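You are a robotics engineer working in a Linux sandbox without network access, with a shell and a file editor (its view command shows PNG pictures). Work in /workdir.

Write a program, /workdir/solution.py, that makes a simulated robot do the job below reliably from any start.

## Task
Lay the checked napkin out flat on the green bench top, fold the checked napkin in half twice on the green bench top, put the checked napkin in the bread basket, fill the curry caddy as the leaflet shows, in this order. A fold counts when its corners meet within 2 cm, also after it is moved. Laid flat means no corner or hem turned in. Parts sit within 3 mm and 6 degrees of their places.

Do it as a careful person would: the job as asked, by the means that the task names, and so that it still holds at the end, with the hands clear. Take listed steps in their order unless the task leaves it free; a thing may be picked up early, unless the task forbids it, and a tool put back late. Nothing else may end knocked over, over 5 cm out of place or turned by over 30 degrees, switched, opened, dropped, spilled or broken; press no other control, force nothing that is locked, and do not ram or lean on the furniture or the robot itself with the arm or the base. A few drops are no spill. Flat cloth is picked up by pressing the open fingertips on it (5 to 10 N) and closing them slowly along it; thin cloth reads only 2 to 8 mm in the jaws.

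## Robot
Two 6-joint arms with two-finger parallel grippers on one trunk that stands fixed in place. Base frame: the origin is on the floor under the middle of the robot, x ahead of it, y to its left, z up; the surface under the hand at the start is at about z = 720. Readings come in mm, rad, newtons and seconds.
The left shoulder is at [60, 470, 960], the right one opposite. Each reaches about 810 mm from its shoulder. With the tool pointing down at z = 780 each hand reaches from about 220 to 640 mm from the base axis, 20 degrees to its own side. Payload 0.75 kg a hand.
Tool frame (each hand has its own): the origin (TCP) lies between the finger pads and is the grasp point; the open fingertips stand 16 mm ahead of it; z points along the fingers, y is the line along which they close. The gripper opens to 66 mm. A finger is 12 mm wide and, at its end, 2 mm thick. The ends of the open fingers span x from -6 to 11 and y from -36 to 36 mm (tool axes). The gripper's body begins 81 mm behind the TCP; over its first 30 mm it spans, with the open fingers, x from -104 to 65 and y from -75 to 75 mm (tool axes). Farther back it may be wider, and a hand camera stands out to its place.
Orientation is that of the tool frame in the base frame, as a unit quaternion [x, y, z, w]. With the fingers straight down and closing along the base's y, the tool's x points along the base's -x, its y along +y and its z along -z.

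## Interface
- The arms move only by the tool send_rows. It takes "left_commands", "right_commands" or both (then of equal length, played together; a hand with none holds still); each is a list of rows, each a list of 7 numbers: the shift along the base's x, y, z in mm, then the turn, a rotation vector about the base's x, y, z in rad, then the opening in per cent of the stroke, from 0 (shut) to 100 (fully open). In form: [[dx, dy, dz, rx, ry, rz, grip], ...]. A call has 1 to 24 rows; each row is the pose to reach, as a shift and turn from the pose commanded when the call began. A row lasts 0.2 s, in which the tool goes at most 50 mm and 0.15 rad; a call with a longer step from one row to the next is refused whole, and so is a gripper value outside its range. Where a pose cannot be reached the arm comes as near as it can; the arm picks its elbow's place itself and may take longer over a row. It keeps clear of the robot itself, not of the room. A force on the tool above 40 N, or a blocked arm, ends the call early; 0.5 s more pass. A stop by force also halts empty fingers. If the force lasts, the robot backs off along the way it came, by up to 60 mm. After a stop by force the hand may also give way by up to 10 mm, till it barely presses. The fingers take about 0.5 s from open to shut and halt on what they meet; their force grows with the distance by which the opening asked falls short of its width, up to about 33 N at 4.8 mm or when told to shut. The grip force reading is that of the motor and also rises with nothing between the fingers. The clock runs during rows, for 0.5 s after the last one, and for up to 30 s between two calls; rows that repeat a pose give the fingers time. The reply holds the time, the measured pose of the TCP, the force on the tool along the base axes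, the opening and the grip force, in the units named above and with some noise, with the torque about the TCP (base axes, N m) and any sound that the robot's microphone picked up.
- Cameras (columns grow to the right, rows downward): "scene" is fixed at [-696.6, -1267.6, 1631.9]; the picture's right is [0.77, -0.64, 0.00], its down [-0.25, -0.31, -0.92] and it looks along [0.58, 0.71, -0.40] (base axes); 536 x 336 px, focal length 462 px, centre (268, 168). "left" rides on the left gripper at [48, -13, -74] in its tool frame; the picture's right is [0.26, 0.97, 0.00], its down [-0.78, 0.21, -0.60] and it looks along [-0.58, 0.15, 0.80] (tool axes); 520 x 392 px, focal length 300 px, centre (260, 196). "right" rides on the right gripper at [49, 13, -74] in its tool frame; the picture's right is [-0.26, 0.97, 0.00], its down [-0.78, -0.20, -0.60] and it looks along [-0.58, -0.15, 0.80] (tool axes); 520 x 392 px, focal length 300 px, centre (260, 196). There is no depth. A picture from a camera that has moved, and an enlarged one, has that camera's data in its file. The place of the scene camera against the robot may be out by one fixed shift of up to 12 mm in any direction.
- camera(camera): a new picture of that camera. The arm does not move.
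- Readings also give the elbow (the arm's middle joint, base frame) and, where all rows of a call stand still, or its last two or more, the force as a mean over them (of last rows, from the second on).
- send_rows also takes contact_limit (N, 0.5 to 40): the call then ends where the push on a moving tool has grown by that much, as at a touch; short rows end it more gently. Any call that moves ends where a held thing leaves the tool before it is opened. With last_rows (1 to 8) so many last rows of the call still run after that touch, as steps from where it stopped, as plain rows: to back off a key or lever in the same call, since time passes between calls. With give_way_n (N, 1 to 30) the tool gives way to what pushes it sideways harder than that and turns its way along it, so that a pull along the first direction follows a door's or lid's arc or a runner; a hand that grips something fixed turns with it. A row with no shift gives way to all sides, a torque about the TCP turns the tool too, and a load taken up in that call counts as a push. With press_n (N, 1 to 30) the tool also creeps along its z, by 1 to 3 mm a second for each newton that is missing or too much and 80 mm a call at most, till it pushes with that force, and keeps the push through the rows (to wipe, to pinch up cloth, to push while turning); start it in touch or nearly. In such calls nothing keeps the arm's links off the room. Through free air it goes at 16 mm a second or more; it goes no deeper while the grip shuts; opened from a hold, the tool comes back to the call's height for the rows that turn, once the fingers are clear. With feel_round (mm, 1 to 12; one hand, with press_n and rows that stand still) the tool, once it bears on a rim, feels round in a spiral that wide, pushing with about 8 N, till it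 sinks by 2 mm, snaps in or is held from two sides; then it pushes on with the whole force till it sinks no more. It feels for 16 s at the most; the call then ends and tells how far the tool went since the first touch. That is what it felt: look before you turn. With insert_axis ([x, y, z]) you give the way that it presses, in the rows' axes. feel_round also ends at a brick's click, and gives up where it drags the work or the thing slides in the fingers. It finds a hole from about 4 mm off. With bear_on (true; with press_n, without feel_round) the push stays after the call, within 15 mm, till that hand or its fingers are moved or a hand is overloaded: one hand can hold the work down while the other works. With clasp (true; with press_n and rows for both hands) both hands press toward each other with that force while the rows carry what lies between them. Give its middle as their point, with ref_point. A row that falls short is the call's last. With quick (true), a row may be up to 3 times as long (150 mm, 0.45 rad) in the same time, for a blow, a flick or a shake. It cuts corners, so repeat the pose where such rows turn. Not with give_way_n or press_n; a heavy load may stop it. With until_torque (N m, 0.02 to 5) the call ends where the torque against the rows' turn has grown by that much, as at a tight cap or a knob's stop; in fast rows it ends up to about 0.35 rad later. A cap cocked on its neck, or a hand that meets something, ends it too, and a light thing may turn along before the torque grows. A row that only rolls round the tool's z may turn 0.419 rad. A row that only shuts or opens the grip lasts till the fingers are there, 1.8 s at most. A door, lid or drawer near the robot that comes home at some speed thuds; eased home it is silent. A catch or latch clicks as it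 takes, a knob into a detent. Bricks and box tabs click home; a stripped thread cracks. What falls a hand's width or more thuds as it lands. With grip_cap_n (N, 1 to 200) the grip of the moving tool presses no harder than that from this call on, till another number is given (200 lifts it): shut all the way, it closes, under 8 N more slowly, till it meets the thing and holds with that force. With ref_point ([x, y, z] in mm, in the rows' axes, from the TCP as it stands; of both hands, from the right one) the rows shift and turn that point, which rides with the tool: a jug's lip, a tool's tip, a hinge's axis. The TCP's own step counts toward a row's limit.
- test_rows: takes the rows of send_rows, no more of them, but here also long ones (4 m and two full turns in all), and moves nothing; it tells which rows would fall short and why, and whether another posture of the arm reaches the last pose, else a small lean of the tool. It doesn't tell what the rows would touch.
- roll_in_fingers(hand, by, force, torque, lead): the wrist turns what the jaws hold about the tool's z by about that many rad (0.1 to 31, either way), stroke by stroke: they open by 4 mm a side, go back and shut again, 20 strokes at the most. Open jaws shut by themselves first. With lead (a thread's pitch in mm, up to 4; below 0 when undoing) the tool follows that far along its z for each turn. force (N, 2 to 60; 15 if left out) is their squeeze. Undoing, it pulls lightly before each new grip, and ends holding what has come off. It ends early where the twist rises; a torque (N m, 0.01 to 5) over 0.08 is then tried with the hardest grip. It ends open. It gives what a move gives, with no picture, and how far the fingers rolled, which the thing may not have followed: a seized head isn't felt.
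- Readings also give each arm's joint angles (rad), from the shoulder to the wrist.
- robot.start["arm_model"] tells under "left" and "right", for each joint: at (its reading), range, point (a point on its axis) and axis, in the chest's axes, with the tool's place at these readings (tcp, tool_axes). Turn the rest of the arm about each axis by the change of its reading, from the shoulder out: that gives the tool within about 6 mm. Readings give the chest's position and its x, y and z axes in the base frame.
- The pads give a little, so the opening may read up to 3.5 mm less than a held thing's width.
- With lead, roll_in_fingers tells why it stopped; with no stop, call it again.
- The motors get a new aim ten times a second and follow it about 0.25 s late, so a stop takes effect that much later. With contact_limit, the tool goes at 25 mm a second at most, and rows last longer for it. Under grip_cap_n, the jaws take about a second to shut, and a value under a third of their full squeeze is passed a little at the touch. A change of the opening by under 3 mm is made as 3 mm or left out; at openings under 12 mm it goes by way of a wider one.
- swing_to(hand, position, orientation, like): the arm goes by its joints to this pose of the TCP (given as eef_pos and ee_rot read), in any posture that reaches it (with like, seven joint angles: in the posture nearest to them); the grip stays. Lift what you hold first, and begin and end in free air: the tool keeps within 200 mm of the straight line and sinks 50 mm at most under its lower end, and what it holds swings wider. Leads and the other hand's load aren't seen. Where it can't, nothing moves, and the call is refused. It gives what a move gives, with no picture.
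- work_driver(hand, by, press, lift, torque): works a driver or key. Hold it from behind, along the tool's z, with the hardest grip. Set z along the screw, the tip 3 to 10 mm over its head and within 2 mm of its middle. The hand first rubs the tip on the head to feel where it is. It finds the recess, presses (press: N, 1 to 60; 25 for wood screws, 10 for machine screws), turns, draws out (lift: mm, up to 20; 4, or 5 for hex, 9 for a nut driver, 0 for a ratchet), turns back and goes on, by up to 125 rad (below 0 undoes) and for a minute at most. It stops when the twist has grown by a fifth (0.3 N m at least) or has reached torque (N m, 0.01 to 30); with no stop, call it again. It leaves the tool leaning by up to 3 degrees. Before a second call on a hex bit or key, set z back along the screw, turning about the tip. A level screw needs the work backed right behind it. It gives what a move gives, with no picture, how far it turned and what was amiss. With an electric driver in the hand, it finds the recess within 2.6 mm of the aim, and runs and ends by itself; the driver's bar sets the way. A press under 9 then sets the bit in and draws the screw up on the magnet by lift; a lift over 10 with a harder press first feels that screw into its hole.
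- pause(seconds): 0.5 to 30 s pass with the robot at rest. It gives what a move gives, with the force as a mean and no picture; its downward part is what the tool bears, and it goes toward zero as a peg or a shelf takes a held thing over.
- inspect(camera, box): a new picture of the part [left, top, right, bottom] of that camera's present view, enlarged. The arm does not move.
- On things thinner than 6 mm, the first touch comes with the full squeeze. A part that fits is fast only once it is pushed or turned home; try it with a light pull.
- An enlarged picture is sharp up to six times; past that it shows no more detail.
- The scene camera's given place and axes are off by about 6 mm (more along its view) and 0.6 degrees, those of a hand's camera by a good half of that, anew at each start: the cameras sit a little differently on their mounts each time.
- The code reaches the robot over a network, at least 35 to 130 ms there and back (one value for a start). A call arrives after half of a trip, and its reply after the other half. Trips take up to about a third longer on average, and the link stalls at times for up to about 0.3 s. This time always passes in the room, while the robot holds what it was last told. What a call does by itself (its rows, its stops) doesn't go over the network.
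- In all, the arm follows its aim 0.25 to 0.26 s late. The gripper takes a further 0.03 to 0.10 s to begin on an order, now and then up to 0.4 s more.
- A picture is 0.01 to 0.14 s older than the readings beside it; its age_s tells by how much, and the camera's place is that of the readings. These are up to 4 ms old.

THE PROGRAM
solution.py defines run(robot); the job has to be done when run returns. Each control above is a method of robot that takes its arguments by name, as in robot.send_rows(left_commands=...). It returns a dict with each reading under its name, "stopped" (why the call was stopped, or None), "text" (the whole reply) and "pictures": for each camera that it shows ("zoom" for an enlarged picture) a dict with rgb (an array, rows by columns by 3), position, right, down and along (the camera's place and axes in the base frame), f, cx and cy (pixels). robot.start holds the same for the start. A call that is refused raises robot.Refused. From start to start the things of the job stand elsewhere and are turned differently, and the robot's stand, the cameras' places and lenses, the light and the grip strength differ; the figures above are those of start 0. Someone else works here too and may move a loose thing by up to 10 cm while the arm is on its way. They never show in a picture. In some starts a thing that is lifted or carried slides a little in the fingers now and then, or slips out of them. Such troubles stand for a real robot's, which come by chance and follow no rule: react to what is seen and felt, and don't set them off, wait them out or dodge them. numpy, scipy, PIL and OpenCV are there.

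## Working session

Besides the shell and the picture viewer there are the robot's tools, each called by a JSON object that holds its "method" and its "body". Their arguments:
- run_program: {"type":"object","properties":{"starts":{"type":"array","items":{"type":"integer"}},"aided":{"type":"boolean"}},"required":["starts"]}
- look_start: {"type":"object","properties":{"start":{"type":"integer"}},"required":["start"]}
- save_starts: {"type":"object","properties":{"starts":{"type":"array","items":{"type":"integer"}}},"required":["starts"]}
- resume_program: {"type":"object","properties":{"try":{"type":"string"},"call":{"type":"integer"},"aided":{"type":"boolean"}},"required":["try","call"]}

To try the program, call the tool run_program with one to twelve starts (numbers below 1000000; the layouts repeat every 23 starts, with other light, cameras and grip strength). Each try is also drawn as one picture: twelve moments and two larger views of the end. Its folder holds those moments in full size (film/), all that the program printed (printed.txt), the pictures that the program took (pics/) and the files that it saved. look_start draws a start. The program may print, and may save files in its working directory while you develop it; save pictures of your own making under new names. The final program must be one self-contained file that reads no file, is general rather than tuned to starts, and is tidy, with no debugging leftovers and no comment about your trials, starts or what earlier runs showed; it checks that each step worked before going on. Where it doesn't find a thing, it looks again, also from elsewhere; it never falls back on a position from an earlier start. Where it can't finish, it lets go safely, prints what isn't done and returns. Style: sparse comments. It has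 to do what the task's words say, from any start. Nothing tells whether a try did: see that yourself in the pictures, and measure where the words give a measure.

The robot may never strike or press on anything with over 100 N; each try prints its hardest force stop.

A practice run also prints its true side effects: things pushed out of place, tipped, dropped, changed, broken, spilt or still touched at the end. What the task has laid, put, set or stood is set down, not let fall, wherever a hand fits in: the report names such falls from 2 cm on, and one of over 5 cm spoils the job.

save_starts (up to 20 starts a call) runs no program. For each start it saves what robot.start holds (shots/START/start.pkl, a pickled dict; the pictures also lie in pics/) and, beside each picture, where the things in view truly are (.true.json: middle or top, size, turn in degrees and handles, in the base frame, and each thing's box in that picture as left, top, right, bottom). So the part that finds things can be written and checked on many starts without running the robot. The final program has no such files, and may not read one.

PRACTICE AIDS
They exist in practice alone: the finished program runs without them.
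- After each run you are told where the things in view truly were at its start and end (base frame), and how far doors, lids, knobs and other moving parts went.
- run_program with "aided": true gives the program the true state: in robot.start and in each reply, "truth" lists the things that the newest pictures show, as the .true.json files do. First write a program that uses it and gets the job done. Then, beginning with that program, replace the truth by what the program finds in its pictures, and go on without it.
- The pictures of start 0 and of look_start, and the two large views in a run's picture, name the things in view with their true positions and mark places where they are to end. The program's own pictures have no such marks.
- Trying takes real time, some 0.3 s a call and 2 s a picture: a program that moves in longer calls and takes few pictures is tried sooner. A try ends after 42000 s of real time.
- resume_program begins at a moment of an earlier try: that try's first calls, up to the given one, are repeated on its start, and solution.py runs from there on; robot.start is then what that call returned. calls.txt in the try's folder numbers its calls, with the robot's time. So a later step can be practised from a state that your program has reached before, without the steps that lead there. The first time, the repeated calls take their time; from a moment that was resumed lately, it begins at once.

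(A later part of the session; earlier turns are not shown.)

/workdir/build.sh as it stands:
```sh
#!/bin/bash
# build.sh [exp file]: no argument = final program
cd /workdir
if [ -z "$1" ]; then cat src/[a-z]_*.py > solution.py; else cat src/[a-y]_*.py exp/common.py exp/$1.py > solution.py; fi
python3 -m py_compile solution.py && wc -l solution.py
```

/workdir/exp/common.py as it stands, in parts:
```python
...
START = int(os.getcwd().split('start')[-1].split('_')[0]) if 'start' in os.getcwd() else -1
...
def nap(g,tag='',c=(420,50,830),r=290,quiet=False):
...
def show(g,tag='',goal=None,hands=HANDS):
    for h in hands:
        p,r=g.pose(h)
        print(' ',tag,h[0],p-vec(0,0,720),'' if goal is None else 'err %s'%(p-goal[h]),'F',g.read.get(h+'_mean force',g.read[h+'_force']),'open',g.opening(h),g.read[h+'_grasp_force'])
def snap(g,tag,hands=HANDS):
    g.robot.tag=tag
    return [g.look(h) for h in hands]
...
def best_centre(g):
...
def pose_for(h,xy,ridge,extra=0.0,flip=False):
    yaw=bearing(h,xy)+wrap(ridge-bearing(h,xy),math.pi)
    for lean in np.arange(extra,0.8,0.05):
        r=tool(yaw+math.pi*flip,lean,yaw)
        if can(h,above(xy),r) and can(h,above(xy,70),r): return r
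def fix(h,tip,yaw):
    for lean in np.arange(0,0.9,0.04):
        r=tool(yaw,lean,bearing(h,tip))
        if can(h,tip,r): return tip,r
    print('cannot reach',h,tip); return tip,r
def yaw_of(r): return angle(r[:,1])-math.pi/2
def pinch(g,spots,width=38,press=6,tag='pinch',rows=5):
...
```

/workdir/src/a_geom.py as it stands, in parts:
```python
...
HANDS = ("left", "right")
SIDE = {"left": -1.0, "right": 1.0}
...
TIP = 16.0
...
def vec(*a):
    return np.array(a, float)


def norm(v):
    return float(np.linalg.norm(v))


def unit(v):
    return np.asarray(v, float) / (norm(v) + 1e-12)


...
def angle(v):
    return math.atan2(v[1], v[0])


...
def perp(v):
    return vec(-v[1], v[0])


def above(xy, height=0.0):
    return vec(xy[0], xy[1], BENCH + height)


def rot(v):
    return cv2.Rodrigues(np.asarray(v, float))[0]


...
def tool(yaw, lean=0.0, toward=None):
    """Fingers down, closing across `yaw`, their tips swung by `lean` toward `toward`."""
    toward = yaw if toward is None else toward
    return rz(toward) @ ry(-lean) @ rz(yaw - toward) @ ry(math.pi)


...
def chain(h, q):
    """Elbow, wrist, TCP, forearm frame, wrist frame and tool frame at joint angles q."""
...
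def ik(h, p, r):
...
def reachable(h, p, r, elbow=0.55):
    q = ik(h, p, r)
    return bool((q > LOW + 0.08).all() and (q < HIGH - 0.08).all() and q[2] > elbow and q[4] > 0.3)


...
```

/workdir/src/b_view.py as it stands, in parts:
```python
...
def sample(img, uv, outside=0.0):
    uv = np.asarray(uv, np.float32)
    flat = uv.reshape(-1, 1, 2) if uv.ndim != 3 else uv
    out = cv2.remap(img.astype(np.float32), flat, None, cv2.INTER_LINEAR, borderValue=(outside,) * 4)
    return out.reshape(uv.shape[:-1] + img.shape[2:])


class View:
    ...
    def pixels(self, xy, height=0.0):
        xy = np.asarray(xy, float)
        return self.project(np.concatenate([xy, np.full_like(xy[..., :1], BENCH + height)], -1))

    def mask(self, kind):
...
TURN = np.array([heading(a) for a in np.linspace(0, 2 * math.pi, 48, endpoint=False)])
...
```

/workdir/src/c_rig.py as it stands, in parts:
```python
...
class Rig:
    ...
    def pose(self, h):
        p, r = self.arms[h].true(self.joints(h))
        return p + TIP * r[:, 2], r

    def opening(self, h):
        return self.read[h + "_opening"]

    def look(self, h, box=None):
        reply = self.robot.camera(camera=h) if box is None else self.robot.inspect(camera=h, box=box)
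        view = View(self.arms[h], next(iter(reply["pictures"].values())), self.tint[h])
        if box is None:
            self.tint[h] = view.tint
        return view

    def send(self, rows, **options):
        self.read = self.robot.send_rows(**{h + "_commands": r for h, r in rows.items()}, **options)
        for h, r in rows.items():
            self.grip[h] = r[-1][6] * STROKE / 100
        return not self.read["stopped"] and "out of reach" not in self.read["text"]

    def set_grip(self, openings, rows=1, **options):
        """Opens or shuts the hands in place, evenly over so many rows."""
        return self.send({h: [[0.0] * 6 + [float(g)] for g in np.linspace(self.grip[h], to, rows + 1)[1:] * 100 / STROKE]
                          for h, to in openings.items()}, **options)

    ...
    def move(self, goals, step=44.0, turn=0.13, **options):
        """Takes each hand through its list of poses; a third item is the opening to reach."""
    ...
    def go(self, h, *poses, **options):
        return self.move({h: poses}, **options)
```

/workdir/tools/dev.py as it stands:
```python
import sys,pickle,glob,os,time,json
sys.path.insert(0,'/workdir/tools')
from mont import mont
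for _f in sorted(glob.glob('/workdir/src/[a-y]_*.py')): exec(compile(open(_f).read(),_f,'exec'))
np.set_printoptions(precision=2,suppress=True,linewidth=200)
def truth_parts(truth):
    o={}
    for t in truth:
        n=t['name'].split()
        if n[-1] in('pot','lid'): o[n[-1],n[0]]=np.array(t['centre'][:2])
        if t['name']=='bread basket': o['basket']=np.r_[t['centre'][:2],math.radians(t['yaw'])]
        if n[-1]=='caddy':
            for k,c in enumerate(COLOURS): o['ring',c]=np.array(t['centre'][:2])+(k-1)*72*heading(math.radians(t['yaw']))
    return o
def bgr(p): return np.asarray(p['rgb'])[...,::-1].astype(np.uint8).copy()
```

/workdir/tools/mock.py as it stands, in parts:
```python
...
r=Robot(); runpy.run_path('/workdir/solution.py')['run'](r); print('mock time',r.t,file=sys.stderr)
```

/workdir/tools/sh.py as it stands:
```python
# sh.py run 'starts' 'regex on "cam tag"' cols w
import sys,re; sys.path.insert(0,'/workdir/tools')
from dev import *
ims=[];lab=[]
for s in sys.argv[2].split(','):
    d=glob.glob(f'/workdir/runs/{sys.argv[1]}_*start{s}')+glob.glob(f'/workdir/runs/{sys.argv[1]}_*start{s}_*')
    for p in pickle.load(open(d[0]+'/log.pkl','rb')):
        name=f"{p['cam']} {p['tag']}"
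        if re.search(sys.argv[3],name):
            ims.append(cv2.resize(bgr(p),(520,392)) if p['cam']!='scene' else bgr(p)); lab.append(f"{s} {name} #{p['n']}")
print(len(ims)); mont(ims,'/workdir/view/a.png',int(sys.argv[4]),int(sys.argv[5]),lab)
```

View /workdir/view/a.png

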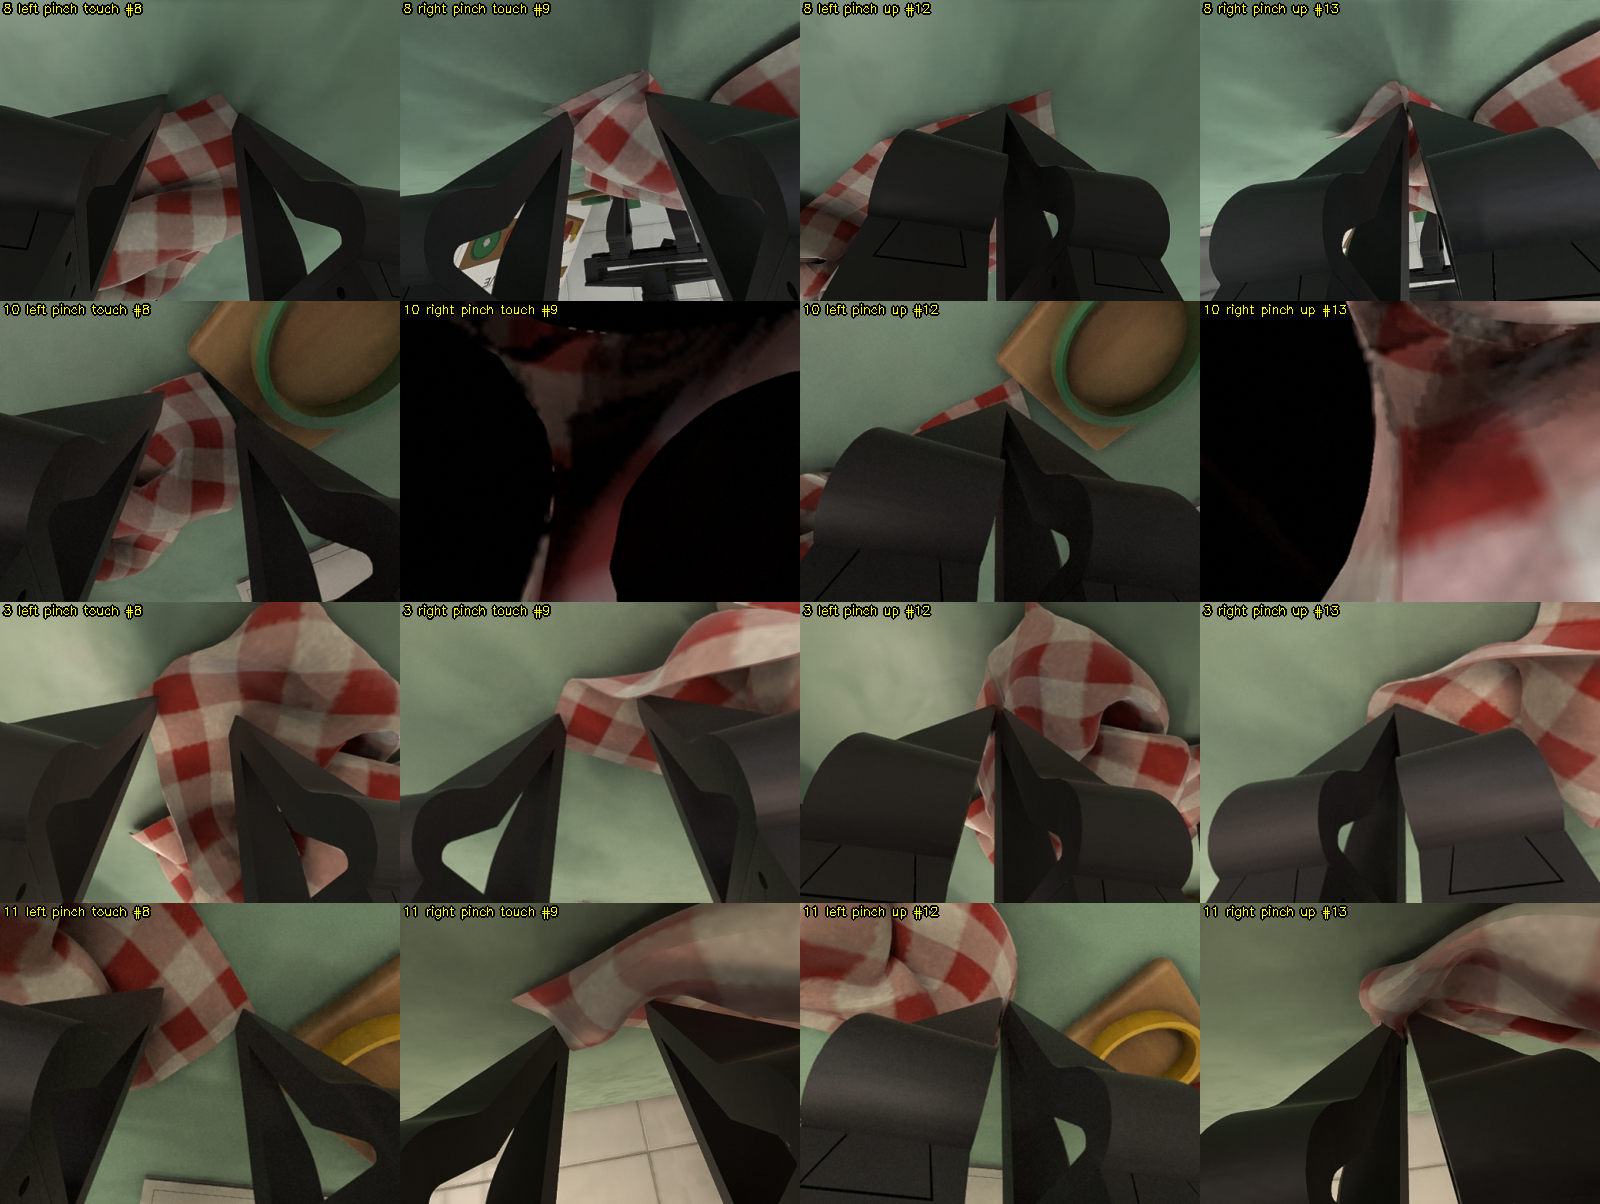

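```bash
cd /workdir
cat >> src/c_rig.py <<'E'


# balls that cover a hand: place from the fingertips in tool axes, and radius
BALLS = np.array([[x, y, -120, 30] for x in (-76, -20, 37) for y in (-47, 0, 47)]
                 + [[3, y, z, 22] for y in (-18, 18) for z in (-30, -70)] + [[0, 0, -170, 55], [0, 0, -220, 55]], float)


def hand_balls(h, tip, r):
    elbow, wrist = chain(h, ik(h, tip - TIP * r[:, 2], r))[:2]
    forearm = [[*(wrist + (elbow - wrist) * t), 45] for t in (0.25, 0.5, 0.75, 1)]
    return np.vstack([np.c_[tip + BALLS[:, :3] @ r.T, BALLS[:, 3]], forearm])


def hands_apart(left, right):
    a, b = hand_balls("left", *left[:2]), hand_balls("right", *right[:2])
    return float((np.linalg.norm(a[:, None, :3] - b[:, :3], axis=2) - a[:, 3:] - b[:, 3]).min())


def can_reach(h, tip, r):
    return reachable(h, tip - TIP * r[:, 2], r)
E
cat > exp/e5.py <<'E'
X0,Y0=150,-300
GX,GY=np.meshgrid(np.arange(X0,720,2.),np.arange(Y0,380,2.),indexing='ij'); GRID=np.dstack([GX,GY])
def cloth_map(v,height):
    m=(sample(v.mask('napkin'),v.pixels(GRID,height))>0.5).astype(np.uint8)
    m=cv2.morphologyEx(cv2.morphologyEx(m,cv2.MORPH_OPEN,np.ones((2,2),np.uint8)),cv2.MORPH_CLOSE,np.ones((4,4),np.uint8))
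    red=sample(v.mask('red'),v.pixels(GRID,height))>0.5
    n,lab=cv2.connectedComponents(m)
    return ndimage.binary_fill_holes(lab==max(range(1,n),key=lambda i:(red&(lab==i)).sum()))
def pair_pose(mid,t,gap,z,leans,tilt=0.0):
    turn=rot(np.r_[t,0]*-tilt)
    return {h:(above(mid-SIDE[h]*t*gap/2,z),turn@tool(angle(SIDE[h]*t),leans[h])) for h in HANDS}
def leans_for(pl,pr):
    t=unit(pl-pr); gap=norm(pl-pr); mid=(pl+pr)/2; L={}
    for h in HANDS:
        ok=[l for l in sorted(np.arange(-0.3,0.56,0.05),key=abs) if all(can_reach(h,*pair_pose(mid,t,gap,z,{k:l for k in HANDS})[h]) for z in (0,70))]
        if not ok: return None
        L[h]=ok[0]
    while hands_apart(*pair_pose(mid,t,gap,0,L).values())<22:
        h=min(L,key=L.get); L[h]+=0.05
        if L[h]>0.56: return None
    return L
def tilted(mid,t,gap,z,leans,tilt=0.0):
    out={}
    for h in HANDS:
        for d in sorted(np.arange(-0.8,0.81,0.05),key=lambda d:abs(d-tilt)):
            out[h]=pair_pose(mid,t,gap,z,leans,d)[h]
            if can_reach(h,*out[h]): break
        else: print('cannot reach',h,out[h][0]); out[h]=pair_pose(mid,t,gap,z,leans,0.5)[h]
    return out
def both(g,poses,**k): return g.move({h:[p[h] for p in poses] for h in HANDS},**k)
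def pinch2(g,pl,pr,L,width,tag,press=6):
    t=unit(pl-pr); gap=norm(pl-pr); mid=(pl+pr)/2
    print(tag,'pinch',pl,pr,'gap %.0f'%gap,{h:round(l,2) for h,l in L.items()})
    P=lambda z,extra=0:{h:(*p,width) for h,p in pair_pose(mid,t,gap+extra,z,L).items()}
    g.move({h:[(*fix(h,P(170,120)[h][0],yaw_of(P(0)[h][1])),width)] for h in HANDS})
    both(g,[P(70),P(30)]); both(g,[P(10),P(10)])
    g.set_grip({h:width for h in HANDS},6,press_n=press,insert_axis=[0,0,-1])
    show(g,tag+' touch',{h:P(0)[h][0] for h in HANDS}); snap(g,tag+' touch')
    R=[[0.]*6+[x/.66] for x in np.linspace(width,14,5)[1:]]+[[0.]*7]
    g.send({h:R for h in HANDS},press_n=press,insert_axis=[0,0,-1])
    g.move({h:[pair_pose(mid,t,gap,45,L)[h]] for h in HANDS},step=20)
    show(g,tag+' up'); snap(g,tag+' up')
    if all(g.opening(h)>0.8 for h in HANDS): return True
    g.move({h:[(*pair_pose(mid,t,gap,20,L)[h],0),(*pair_pose(mid,t,gap,20,L)[h],35),(*pair_pose(mid,t,gap,100,L)[h],35)] for h in HANDS},step=20)
    return False
def now(g):
    pl,pr=g.pose('left')[0],g.pose('right')[0]; return norm(pl-pr)
def stretch(g,mid,t,z,L,most):
    for _ in range(4):
        gap=now(g)
        both(g,[tilted(mid,t,gap+10,z,L)])
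        if now(g)<gap+5: break
        gap=now(g)
        both(g,[tilted(mid,t,most,z,L)],step=5,contact_limit=5); show(g,'stretch from %.0f to %.0f'%(gap,now(g)))
        if now(g)>most-5 or g.read['stopped']: break
    return now(g)-6
def lay2(g,end,t,gap,L,length,tag,n=None,tilt=0.2,wide=30):
    n=-perp(t) if n is None else n; sg=n@-perp(t)
    P=lambda d,z,k:tilted(end-n*d,t,gap,z,L,tilt*k*sg)
    both(g,[P(length*1.15+20,length+15,0)],step=25); nap(g,tag+' before lay')
    both(g,[P(length*0.58+20,length/2,0.5),P(35,25,1),P(0,9,1)],step=25)
    show(g,tag+' laid',{h:p[0] for h,p in P(0,9,1).items()}); nap(g,tag+' laid'); snap(g,tag+' laid')
    g.set_grip({h:wide for h in HANDS},2)
    both(g,[P(0,80,1)],step=25); snap(g,tag+' released')
def top(g,tag):
    g.move({'left':[(vec(400,280,1000),tool(-0.5)),(vec(265,183,1244)-vec(3,8,15),tool(-.09,.31,-1.93),66)],'right':[(vec(370,-150,900),tool(0.9)),(vec(300,-300,950),tool(0.7),66)]})
    v=snap(g,tag,['left'])[0]; u=v.pixels(vec(410,50)).astype(int)
    g.look('left',[int(x) for x in (max(0,u[0]-150),max(0,u[1]-113),u[0]+150,max(0,u[1]-113)+226)])
    return v,nap(g,tag)
def heap_pair(v):
    m=cloth_map(v,10); d=cv2.distanceTransform(m.astype(np.uint8),cv2.DIST_L2,3)*2
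    pts=GRID[d>=20]; allp=GRID[m]; cand=[pts[(pts@e).argmax()] for e in TURN[::2]]; out=[]
    for a,b in itertools.permutations(cand,2):
        if norm(a-b)<110 or unit(a-b)[1]<0.5: continue
        s=(allp-a)@perp(unit(a-b)); out.append((norm(a-b)-1.5*min(s.max(),-s.min()),a,b))
    for sc,a,b in sorted(out,key=lambda o:-o[0]):
        L=leans_for(a,b)
        if L: return a,b,L
def body(g):
    c=vec(*best_centre(g)); print('centre',c); Y=vec(0,1)
    width,inset=((30,24),(40,32))[START%2]
    for k in range(4):
        v,C=top(g,'state%d'%k)
        sides=np.linalg.norm(C-np.roll(C,-1,0),axis=1)
        if sides.min()>288 and min(norm(C[0]-C[2]),norm(C[1]-C[3]))>410: break
        if k==3: return
        plan=None; mid=GRID[cloth_map(v,5)].mean(0)
        for i in sorted(range(4),key=lambda i:C[i,0]+C[(i+1)%4,0]):
            a,b=sorted((C[i],C[(i+1)%4]),key=lambda p:-p[1])
            if sides[i]>280 and max(a[2],b[2])<732:
                a,b=a[:2],b[:2]; t=unit(a-b); n=perp(t)*np.sign(perp(t)@(mid-a))
                a,b=a-35*t+inset*n,b+35*t+inset*n; L=leans_for(a,b)
                if L: plan=a,b,L; break
        known=plan is not None
        a,b,L=plan or heap_pair(v)
        tag=('B%d' if known else 'A%d')%k
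        if not pinch2(g,a,b,L,width if known else 32,tag): continue
        gap=norm(a-b); mid=vec(340,c[1])
        both(g,[tilted((mid+(a+b)/2)/2,unit(unit(a-b)+Y),gap,190,L),tilted(mid,Y,gap,320,L)],step=30)
        if not known: gap=stretch(g,mid,Y,320,L,370)
        nap(g,tag+' hang'); snap(g,tag+' hang')
        lay2(g,c+vec(150-inset,0),Y,gap,L,275,tag)
    mid=C.mean(0)[:2]; t=max((unit((C[i]+C[i-1]-C[i-2]-C[i-3])[:2]) for i in range(4)),key=lambda t:t[1])
    a,b=mid+115*t,mid-115*t; L=leans_for(a,b)
    if not pinch2(g,a,b,L,38,'F1'): return
    both(g,[tilted(mid,t,230,175,L)],step=25); nap(g,'F1 hang')
    lay2(g,vec(310,c[1]),Y,230,L,150,'F1',n=vec(-1,0),tilt=0)
    v,C=top(g,'fold1')
    h='left'; u=vec(-1,0); xy=C.mean(0)[:2]+75*u; w=Y
    spots={h:(xy,pose_for(h,xy,angle(u)))}
    g.move({h:[(above(xy,150),r,44)] for h,(xy,r) in spots.items()})
    if not pinch(g,spots,44,tag='F2'): return
    nap(g,'F2 pinched'); r=spots[h][1]
    g.go(h,(above(xy,170),r),(above(xy-w*80,165),r),step=25); nap(g,'F2 hang')
    g.go(h,(above(xy+w*80,25),r),(above(xy+w*110,12),r),step=25); nap(g,'F2 laid')
    g.set_grip({h:30},2); g.go(h,(above(xy+w*110,90),r))
    top(g,'fold2')
E
./build.sh e5; for s in 0 2 3 5 8 9 11; do python3 tools/mock.py $s 2>&1 | tail -2; grep -E "Error|cannot|line|pinch \[" /tmp/mock_start$s/log.txt; done
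```

```text
812 solution.py
mock time 70.80000000000001
A0 pinch [256. 160.] [248. -72.] gap 232 {'left': np.float64(0.05), 'right': np.float64(-0.0)}
F1 pinch [430. 165.] [430. -65.] gap 230 {'left': np.float64(0.05), 'right': np.float64(-0.0)}
mock time 74.60000000000002
A0 pinch [444. 130.] [338.  58.] gap 128 {'left': np.float64(0.4), 'right': np.float64(0.45)}
F1 pinch [430. 165.] [430. -65.] gap 230 {'left': np.float64(0.05), 'right': np.float64(-0.0)}
mock time 73.60000000000001
A0 pinch [400.  86.] [462. -32.] gap 133 {'left': np.float64(0.4), 'right': np.float64(0.4)}
F1 pinch [430. 165.] [430. -65.] gap 230 {'left': np.float64(0.05), 'right': np.float64(-0.0)}
mock time 74.80000000000003
A0 pinch [350. 176.] [228. 100.] gap 144 {'left': np.float64(0.35), 'right': np.float64(0.35)}
F1 pinch [430. 165.] [430. -65.] gap 230 {'left': np.float64(0.05), 'right': np.float64(-0.0)}
MOCK near limit left [544.4 163.5 754.8] [ 0.5  1.2  0.7  0.1  1.4 -2.1]
mock time 73.40000000000002
A0 pinch [544. 162.] [394.  68.] gap 177 {'left': np.float64(0.15), 'right': np.float64(0.3)}
F1 pinch [430. 165.] [430. -65.] gap 230 {'left': np.float64(0.05), 'right': np.float64(-0.0)}
mock time 72.20000000000002
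A0 pinch [436. 182.] [366. -28.] gap 221 {'left': np.float64(0.1), 'right': np.float64(0.05)}
F1 pinch [430. 165.] [430. -65.] gap 230 {'left': np.float64(0.05), 'right': np.float64(-0.0)}
MOCK near limit right [515.7 -28.9 736. ] [ 0.7  1.1  0.8  0.4  0.9 -1.2]
mock time 72.80000000000003
A0 pinch [516. 142.] [516. -30.] gap 172 {'left': np.float64(-0.0), 'right': np.float64(0.45)}
F1 pinch [430. 165.] [430. -65.] gap 230 {'left': np.float64(0.05), 'right': np.float64(-0.0)}
```

{"method": "run_program", "body": {"starts": [0,2,3,5,8,9,11], "aided": true}}

```text
start 0: the program ran to its end; ended at 77 s after 49 calls; force stops 0; side effects: none; picture: runs/009_start0/film.png
truly, at the start (base frame, mm): checked napkin middle [293.0, 69.0, 738.0], its own corners [[197.0, 65.0, 731.0], [293.0, 20.0, 721.0], [413.0, 67.0, 728.0], [273.0, 223.0, 743.0]], 27% lying open; green bench top top [490.0, 63.0, 720.0], turned -90.0 degrees; roti basket top [432.0, -257.0, 724.0], turned -83.0 degrees; curry caddy middle [389.0, 420.0, 732.0], turned -93.0 degrees; yellow dhal pot middle [288.0, 315.0, 741.0], turned 100.0 degrees; green chutney pot middle [504.0, 396.0, 741.0], turned 67.0 degrees; green pot lid middle [288.0, 542.0, 732.0], turned -163.0 degrees; bread basket middle [432.0, -257.0, 737.0], turned -83.0 degrees; leaflet middle [673.0, 330.0, 853.0], turned -97.0 degrees
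truly, at the end (base frame, mm): checked napkin middle [290.0, 83.0, 732.0], its own corners [[192.0, 40.0, 724.0], [287.0, 33.0, 721.0], [418.0, 116.0, 721.0], [250.0, 250.0, 721.0]], 30% lying open; green bench top top [490.0, 63.0, 720.0], turned -90.0 degrees; roti basket top [432.0, -257.0, 724.0], turned -83.0 degrees; curry caddy middle [389.0, 420.0, 732.0], turned -93.0 degrees; yellow dhal pot middle [288.0, 315.0, 741.0], turned 100.0 degrees; yellow pot lid middle [292.0, 262.0, 732.0], turned 58.0 degrees; red curry pot middle [213.0, 424.0, 741.0], turned 161.0 degrees; red pot lid middle [287.0, 406.0, 732.0], turned 92.0 degrees; green chutney pot middle [504.0, 396.0, 741.0], turned 67.0 degrees; green pot lid middle [288.0, 542.0, 732.0], turned -163.0 degrees; bread basket middle [432.0, -257.0, 737.0], turned -83.0 degrees

start 2: the program ran to its end; ended at 108 s after 78 calls; force stops 1, the hardest at 47 N; side effects: none; picture: runs/009_start2/film.png
truly, at the start (base frame, mm): checked napkin middle [413.0, 53.0, 741.0], its own corners [[310.0, 75.0, 721.0], [386.0, 5.0, 720.0], [525.0, 5.0, 721.0], [408.0, 103.0, 734.0]], 21% lying open; green bench top top [540.0, 113.0, 720.0], turned -90.0 degrees; roti basket top [484.0, -252.0, 724.0], turned -122.0 degrees; curry caddy middle [513.0, 512.0, 732.0], turned -1.0 degrees; yellow dhal pot middle [266.0, 585.0, 741.0], turned 102.0 degrees; yellow pot lid middle [543.0, 352.0, 732.0], turned -40.0 degrees; red curry pot middle [372.0, 245.0, 741.0], turned -47.0 degrees; red pot lid middle [266.0, 352.0, 732.0], turned 79.0 degrees; green chutney pot middle [330.0, 497.0, 741.0], turned 140.0 degrees; green pot lid middle [243.0, 464.0, 732.0], turned -87.0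 degrees; bread basket middle [484.0, -252.0, 737.0], turned -122.0 degrees
truly, at the end (base frame, mm): checked napkin middle [416.0, 28.0, 728.0], its own corners [[347.0, -100.0, 721.0], [498.0, -36.0, 751.0], [513.0, 168.0, 725.0], [301.0, 155.0, 721.0]], 53% lying open; green bench top top [540.0, 113.0, 720.0], turned -90.0 degrees; roti basket top [484.0, -252.0, 724.0], turned -122.0 degrees; curry caddy middle [513.0, 512.0, 732.0], turned -1.0 degrees; red curry pot middle [413.0, 218.0, 741.0], turned -55.0 degrees; red pot lid middle [266.0, 352.0, 732.0], turned 79.0 degrees; green chutney pot middle [330.0, 497.0, 741.0], turned 140.0 degrees; green pot lid middle [243.0, 464.0, 732.0], turned -87.0 degrees; bread basket middle [484.0, -252.0, 737.0], turned -122.0 degrees

start 3: the program ran to its end; ended at 115 s after 90 calls; force stops 0; side effects: none; picture: runs/009_start3/film.png
truly, at the start (base frame, mm): checked napkin middle [385.0, 3.0, 742.0], its own corners [[296.0, 25.0, 723.0], [348.0, -69.0, 721.0], [495.0, -57.0, 721.0], [352.0, 89.0, 721.0]], 22% lying open; green bench top top [540.0, 63.0, 720.0], turned -90.0 degrees; roti basket top [477.0, -330.0, 724.0], turned -125.0 degrees; curry caddy middle [522.0, 393.0, 732.0], turned 159.0 degrees; yellow dhal pot middle [313.0, 364.0, 741.0], turned -73.0 degrees; yellow pot lid middle [245.0, 219.0, 732.0], turned 65.0 degrees; red curry pot middle [337.0, 211.0, 741.0], turned -99.0 degrees; red pot lid middle [245.0, 440.0, 732.0], turned 0.0 degrees; green chutney pot middle [433.0, 548.0, 741.0], turned -120.0 degrees; green pot lid middle [314.0, 539.0, 732.0], turned 134.0 degrees; leaflet middle [770.0, 332.0, 853.0], turned -90.0 degrees
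truly, at the end (base frame, mm): checked napkin middle [431.0, 21.0, 724.0], its own corners [[416.0, 247.0, 725.0], [395.0, 64.0, 721.0], [528.0, -161.0, 721.0], [247.0, -37.0, 721.0]], 65% lying open; green bench top top [540.0, 63.0, 720.0], turned -90.0 degrees; roti basket top [477.0, -330.0, 724.0], turned -125.0 degrees; curry caddy middle [522.0, 393.0, 732.0], turned 159.0 degrees; yellow dhal pot middle [313.0, 364.0, 741.0], turned -73.0 degrees; yellow pot lid middle [245.0, 219.0, 732.0], turned 65.0 degrees; red curry pot middle [337.0, 211.0, 741.0], turned -99.0 degrees; red pot lid middle [245.0, 440.0, 732.0], turned 0.0 degrees; green chutney pot middle [433.0, 548.0, 741.0], turned -120.0 degrees; green pot lid middle [314.0, 539.0, 732.0], turned 134.0 degrees; bread basket middle [477.0, -330.0, 737.0], turned -125.0 degrees

start 5: the program ran to its end; ended at 75 s after 49 calls; force stops 0; side effects: none; picture: runs/009_start5/film.png
truly, at the start (base frame, mm): checked napkin middle [328.0, 62.0, 741.0], its own corners [[236.0, 118.0, 721.0], [254.0, -22.0, 721.0], [392.0, -21.0, 721.0], [351.0, 187.0, 721.0]], 29% lying open; green bench top top [490.0, 63.0, 720.0], turned -90.0 degrees; roti basket top [413.0, -223.0, 724.0], turned -81.0 degrees; curry caddy middle [385.0, 378.0, 732.0], turned -90.0 degrees; yellow dhal pot middle [275.0, 240.0, 741.0], turned -90.0 degrees; yellow pot lid middle [217.0, 379.0, 732.0], turned -152.0 degrees; red curry pot middle [476.0, 339.0, 741.0], turned -140.0 degrees; red pot lid middle [254.0, 577.0, 732.0], turned 66.0 degrees; green chutney pot middle [354.0, 544.0, 741.0], turned 106.0 degrees; green pot lid middle [239.0, 472.0, 732.0], turned 26.0 degrees; bread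 basket middle [413.0, -223.0, 737.0], turned -81.0 degrees; leaflet middle [690.0, 278.0, 853.0], turned -90.0 degrees
truly, at the end (base frame, mm): checked napkin middle [327.0, 71.0, 736.0], its own corners [[220.0, 118.0, 721.0], [256.0, -35.0, 721.0], [458.0, 2.0, 736.0], [319.0, 228.0, 721.0]], 40% lying open; green bench top top [490.0, 63.0, 720.0], turned -90.0 degrees; roti basket top [413.0, -223.0, 724.0], turned -81.0 degrees; curry caddy middle [385.0, 378.0, 732.0], turned -90.0 degrees; yellow dhal pot middle [275.0, 240.0, 741.0], turned -90.0 degrees; yellow pot lid middle [217.0, 379.0, 732.0], turned -152.0 degrees; red curry pot middle [476.0, 339.0, 741.0], turned -140.0 degrees; green chutney pot middle [354.0, 544.0, 741.0], turned 106.0 degrees; green pot lid middle [239.0, 472.0, 732.0], turned 26.0 degrees; bread basket middle [413.0, -223.0, 737.0], turned -81.0 degrees

start 8: the program ran to its end; ended at 104 s after 79 calls; force stops 0; side effects: none; picture: runs/009_start8/film.png
truly, at the start (base frame, mm): checked napkin middle [462.0, 57.0, 739.0], its own corners [[354.0, 78.0, 721.0], [396.0, -33.0, 725.0], [544.0, -14.0, 721.0], [531.0, 199.0, 721.0]], 28% lying open; green bench top top [590.0, 63.0, 720.0], turned -90.0 degrees; roti basket top [385.0, -232.0, 724.0], turned -89.0 degrees; curry caddy middle [571.0, 323.0, 732.0], turned 23.0 degrees; yellow dhal pot middle [394.0, 492.0, 741.0], turned 61.0 degrees; red curry pot middle [409.0, 266.0, 741.0], turned -93.0 degrees; red pot lid middle [306.0, 451.0, 732.0], turned 118.0 degrees; green chutney pot middle [590.0, 476.0, 741.0], turned -163.0 degrees; green pot lid middle [320.0, 309.0, 732.0], turned 76.0 degrees; bread basket middle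 [385.0, -232.0, 737.0], turned -89.0 degrees
truly, at the end (base frame, mm): checked napkin middle [348.0, 65.0, 732.0], its own corners [[430.0, -30.0, 721.0], [323.0, -52.0, 721.0], [382.0, 70.0, 721.0], [397.0, 52.0, 721.0]], 30% lying open; green bench top top [590.0, 63.0, 720.0], turned -90.0 degrees; roti basket top [385.0, -242.0, 724.0], turned -92.0 degrees; curry caddy middle [571.0, 323.0, 732.0], turned 23.0 degrees; yellow dhal pot middle [394.0, 492.0, 741.0], turned 61.0 degrees; yellow pot lid middle [327.0, 208.0, 732.0], turned -109.0 degrees; red curry pot middle [409.0, 266.0, 741.0], turned -93.0 degrees; red pot lid middle [306.0, 451.0, 732.0], turned 118.0 degrees; green chutney pot middle [590.0, 476.0, 741.0], turned -163.0 degrees; green pot lid middle [320.0, 309.0, 732.0], turned 76.0 degrees; bread basket middle [385.0, -242.0, 737.0], turned -92.0 degrees

start 9: the program ran to its end; ended at 79 s after 66 calls; force stops 0; side effects: none; picture: runs/009_start9/film.png
truly, at the start (base frame, mm): checked napkin middle [428.0, 55.0, 740.0], its own corners [[346.0, 93.0, 721.0], [414.0, -16.0, 721.0], [519.0, 15.0, 721.0], [438.0, 212.0, 721.0]], 30% lying open; green bench top top [590.0, 63.0, 720.0], turned -90.0 degrees; roti basket top [529.0, -328.0, 724.0], turned -121.0 degrees; curry caddy middle [485.0, 378.0, 732.0], turned -90.0 degrees; yellow dhal pot middle [577.0, 269.0, 741.0], turned -45.0 degrees; yellow pot lid middle [379.0, 166.0, 732.0], turned -133.0 degrees; red curry pot middle [393.0, 257.0, 741.0], turned -94.0 degrees; red pot lid middle [309.0, 306.0, 732.0], turned -131.0 degrees; green chutney pot middle [381.0, 406.0, 741.0], turned 83.0 degrees; green pot lid middle [342.0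, 556.0, 732.0], turned 64.0 degrees; bread basket middle [529.0, -328.0, 737.0], turned -121.0 degrees
truly, at the end (base frame, mm): checked napkin middle [443.0, -30.0, 725.0], its own corners [[324.0, -49.0, 722.0], [440.0, -225.0, 724.0], [284.0, -21.0, 721.0], [507.0, 144.0, 725.0]], 48% lying open; green bench top top [590.0, 63.0, 720.0], turned -90.0 degrees; roti basket top [565.0, -355.0, 724.0], turned -132.0 degrees; curry caddy middle [485.0, 378.0, 732.0], turned -90.0 degrees; yellow dhal pot middle [577.0, 269.0, 741.0], turned -45.0 degrees; yellow pot lid middle [379.0, 166.0, 732.0], turned -133.0 degrees; red curry pot middle [393.0, 257.0, 741.0], turned -94.0 degrees; red pot lid middle [309.0, 306.0, 732.0], turned -131.0 degrees; green chutney pot middle [381.0, 406.0, 741.0], turned 83.0 degrees; green pot lid middle [342.0, 556.0, 732.0], turned 64.0 degrees; bread basket middle [565.0, -355.0, 737.0], turned -132.0 degrees

start 11: the program ran to its end; ended at 89 s after 63 calls; force stops 0; side effects: none; picture: runs/009_start11/film.png
truly, at the start (base frame, mm): checked napkin middle [441.0, 77.0, 740.0], its own corners [[355.0, 129.0, 721.0], [367.0, 1.0, 723.0], [521.0, -20.0, 721.0], [516.0, 198.0, 721.0]], 27% lying open; green bench top top [540.0, 63.0, 720.0], turned -90.0 degrees; roti basket top [445.0, -289.0, 724.0], turned -78.0 degrees; curry caddy middle [565.0, 319.0, 732.0], turned 59.0 degrees; yellow dhal pot middle [393.0, 512.0, 741.0], turned 108.0 degrees; yellow pot lid middle [251.0, 254.0, 732.0], turned -99.0 degrees; red curry pot middle [362.0, 237.0, 741.0], turned -79.0 degrees; red pot lid middle [256.0, 578.0, 732.0], turned 130.0 degrees; green chutney pot middle [379.0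, 373.0, 741.0], turned 36.0 degrees; green pot lid middle [240.0, 426.0, 732.0], turned -177.0 degrees; bread basket middle [445.0, -289.0, 737.0], turned -78.0 degrees
truly, at the end (base frame, mm): checked napkin middle [426.0, 10.0, 731.0], its own corners [[259.0, 1.0, 721.0], [538.0, -139.0, 723.0], [391.0, -15.0, 721.0], [500.0, 119.0, 740.0]], 42% lying open; green bench top top [540.0, 63.0, 720.0], turned -90.0 degrees; roti basket top [445.0, -289.0, 724.0], turned -78.0 degrees; curry caddy middle [565.0, 319.0, 732.0], turned 59.0 degrees; yellow dhal pot middle [393.0, 512.0, 741.0], turned 108.0 degrees; yellow pot lid middle [251.0, 254.0, 732.0], turned -99.0 degrees; red curry pot middle [362.0, 237.0, 741.0], turned -79.0 degrees; red pot lid middle [256.0, 578.0, 732.0], turned 130.0 degrees; green chutney pot middle [379.0, 373.0, 741.0], turned 36.0 degrees; green pot lid middle [240.0, 426.0, 732.0], turned -177.0 degrees; bread basket middle [445.0, -289.0, 737.0], turned -78.0 degrees
```

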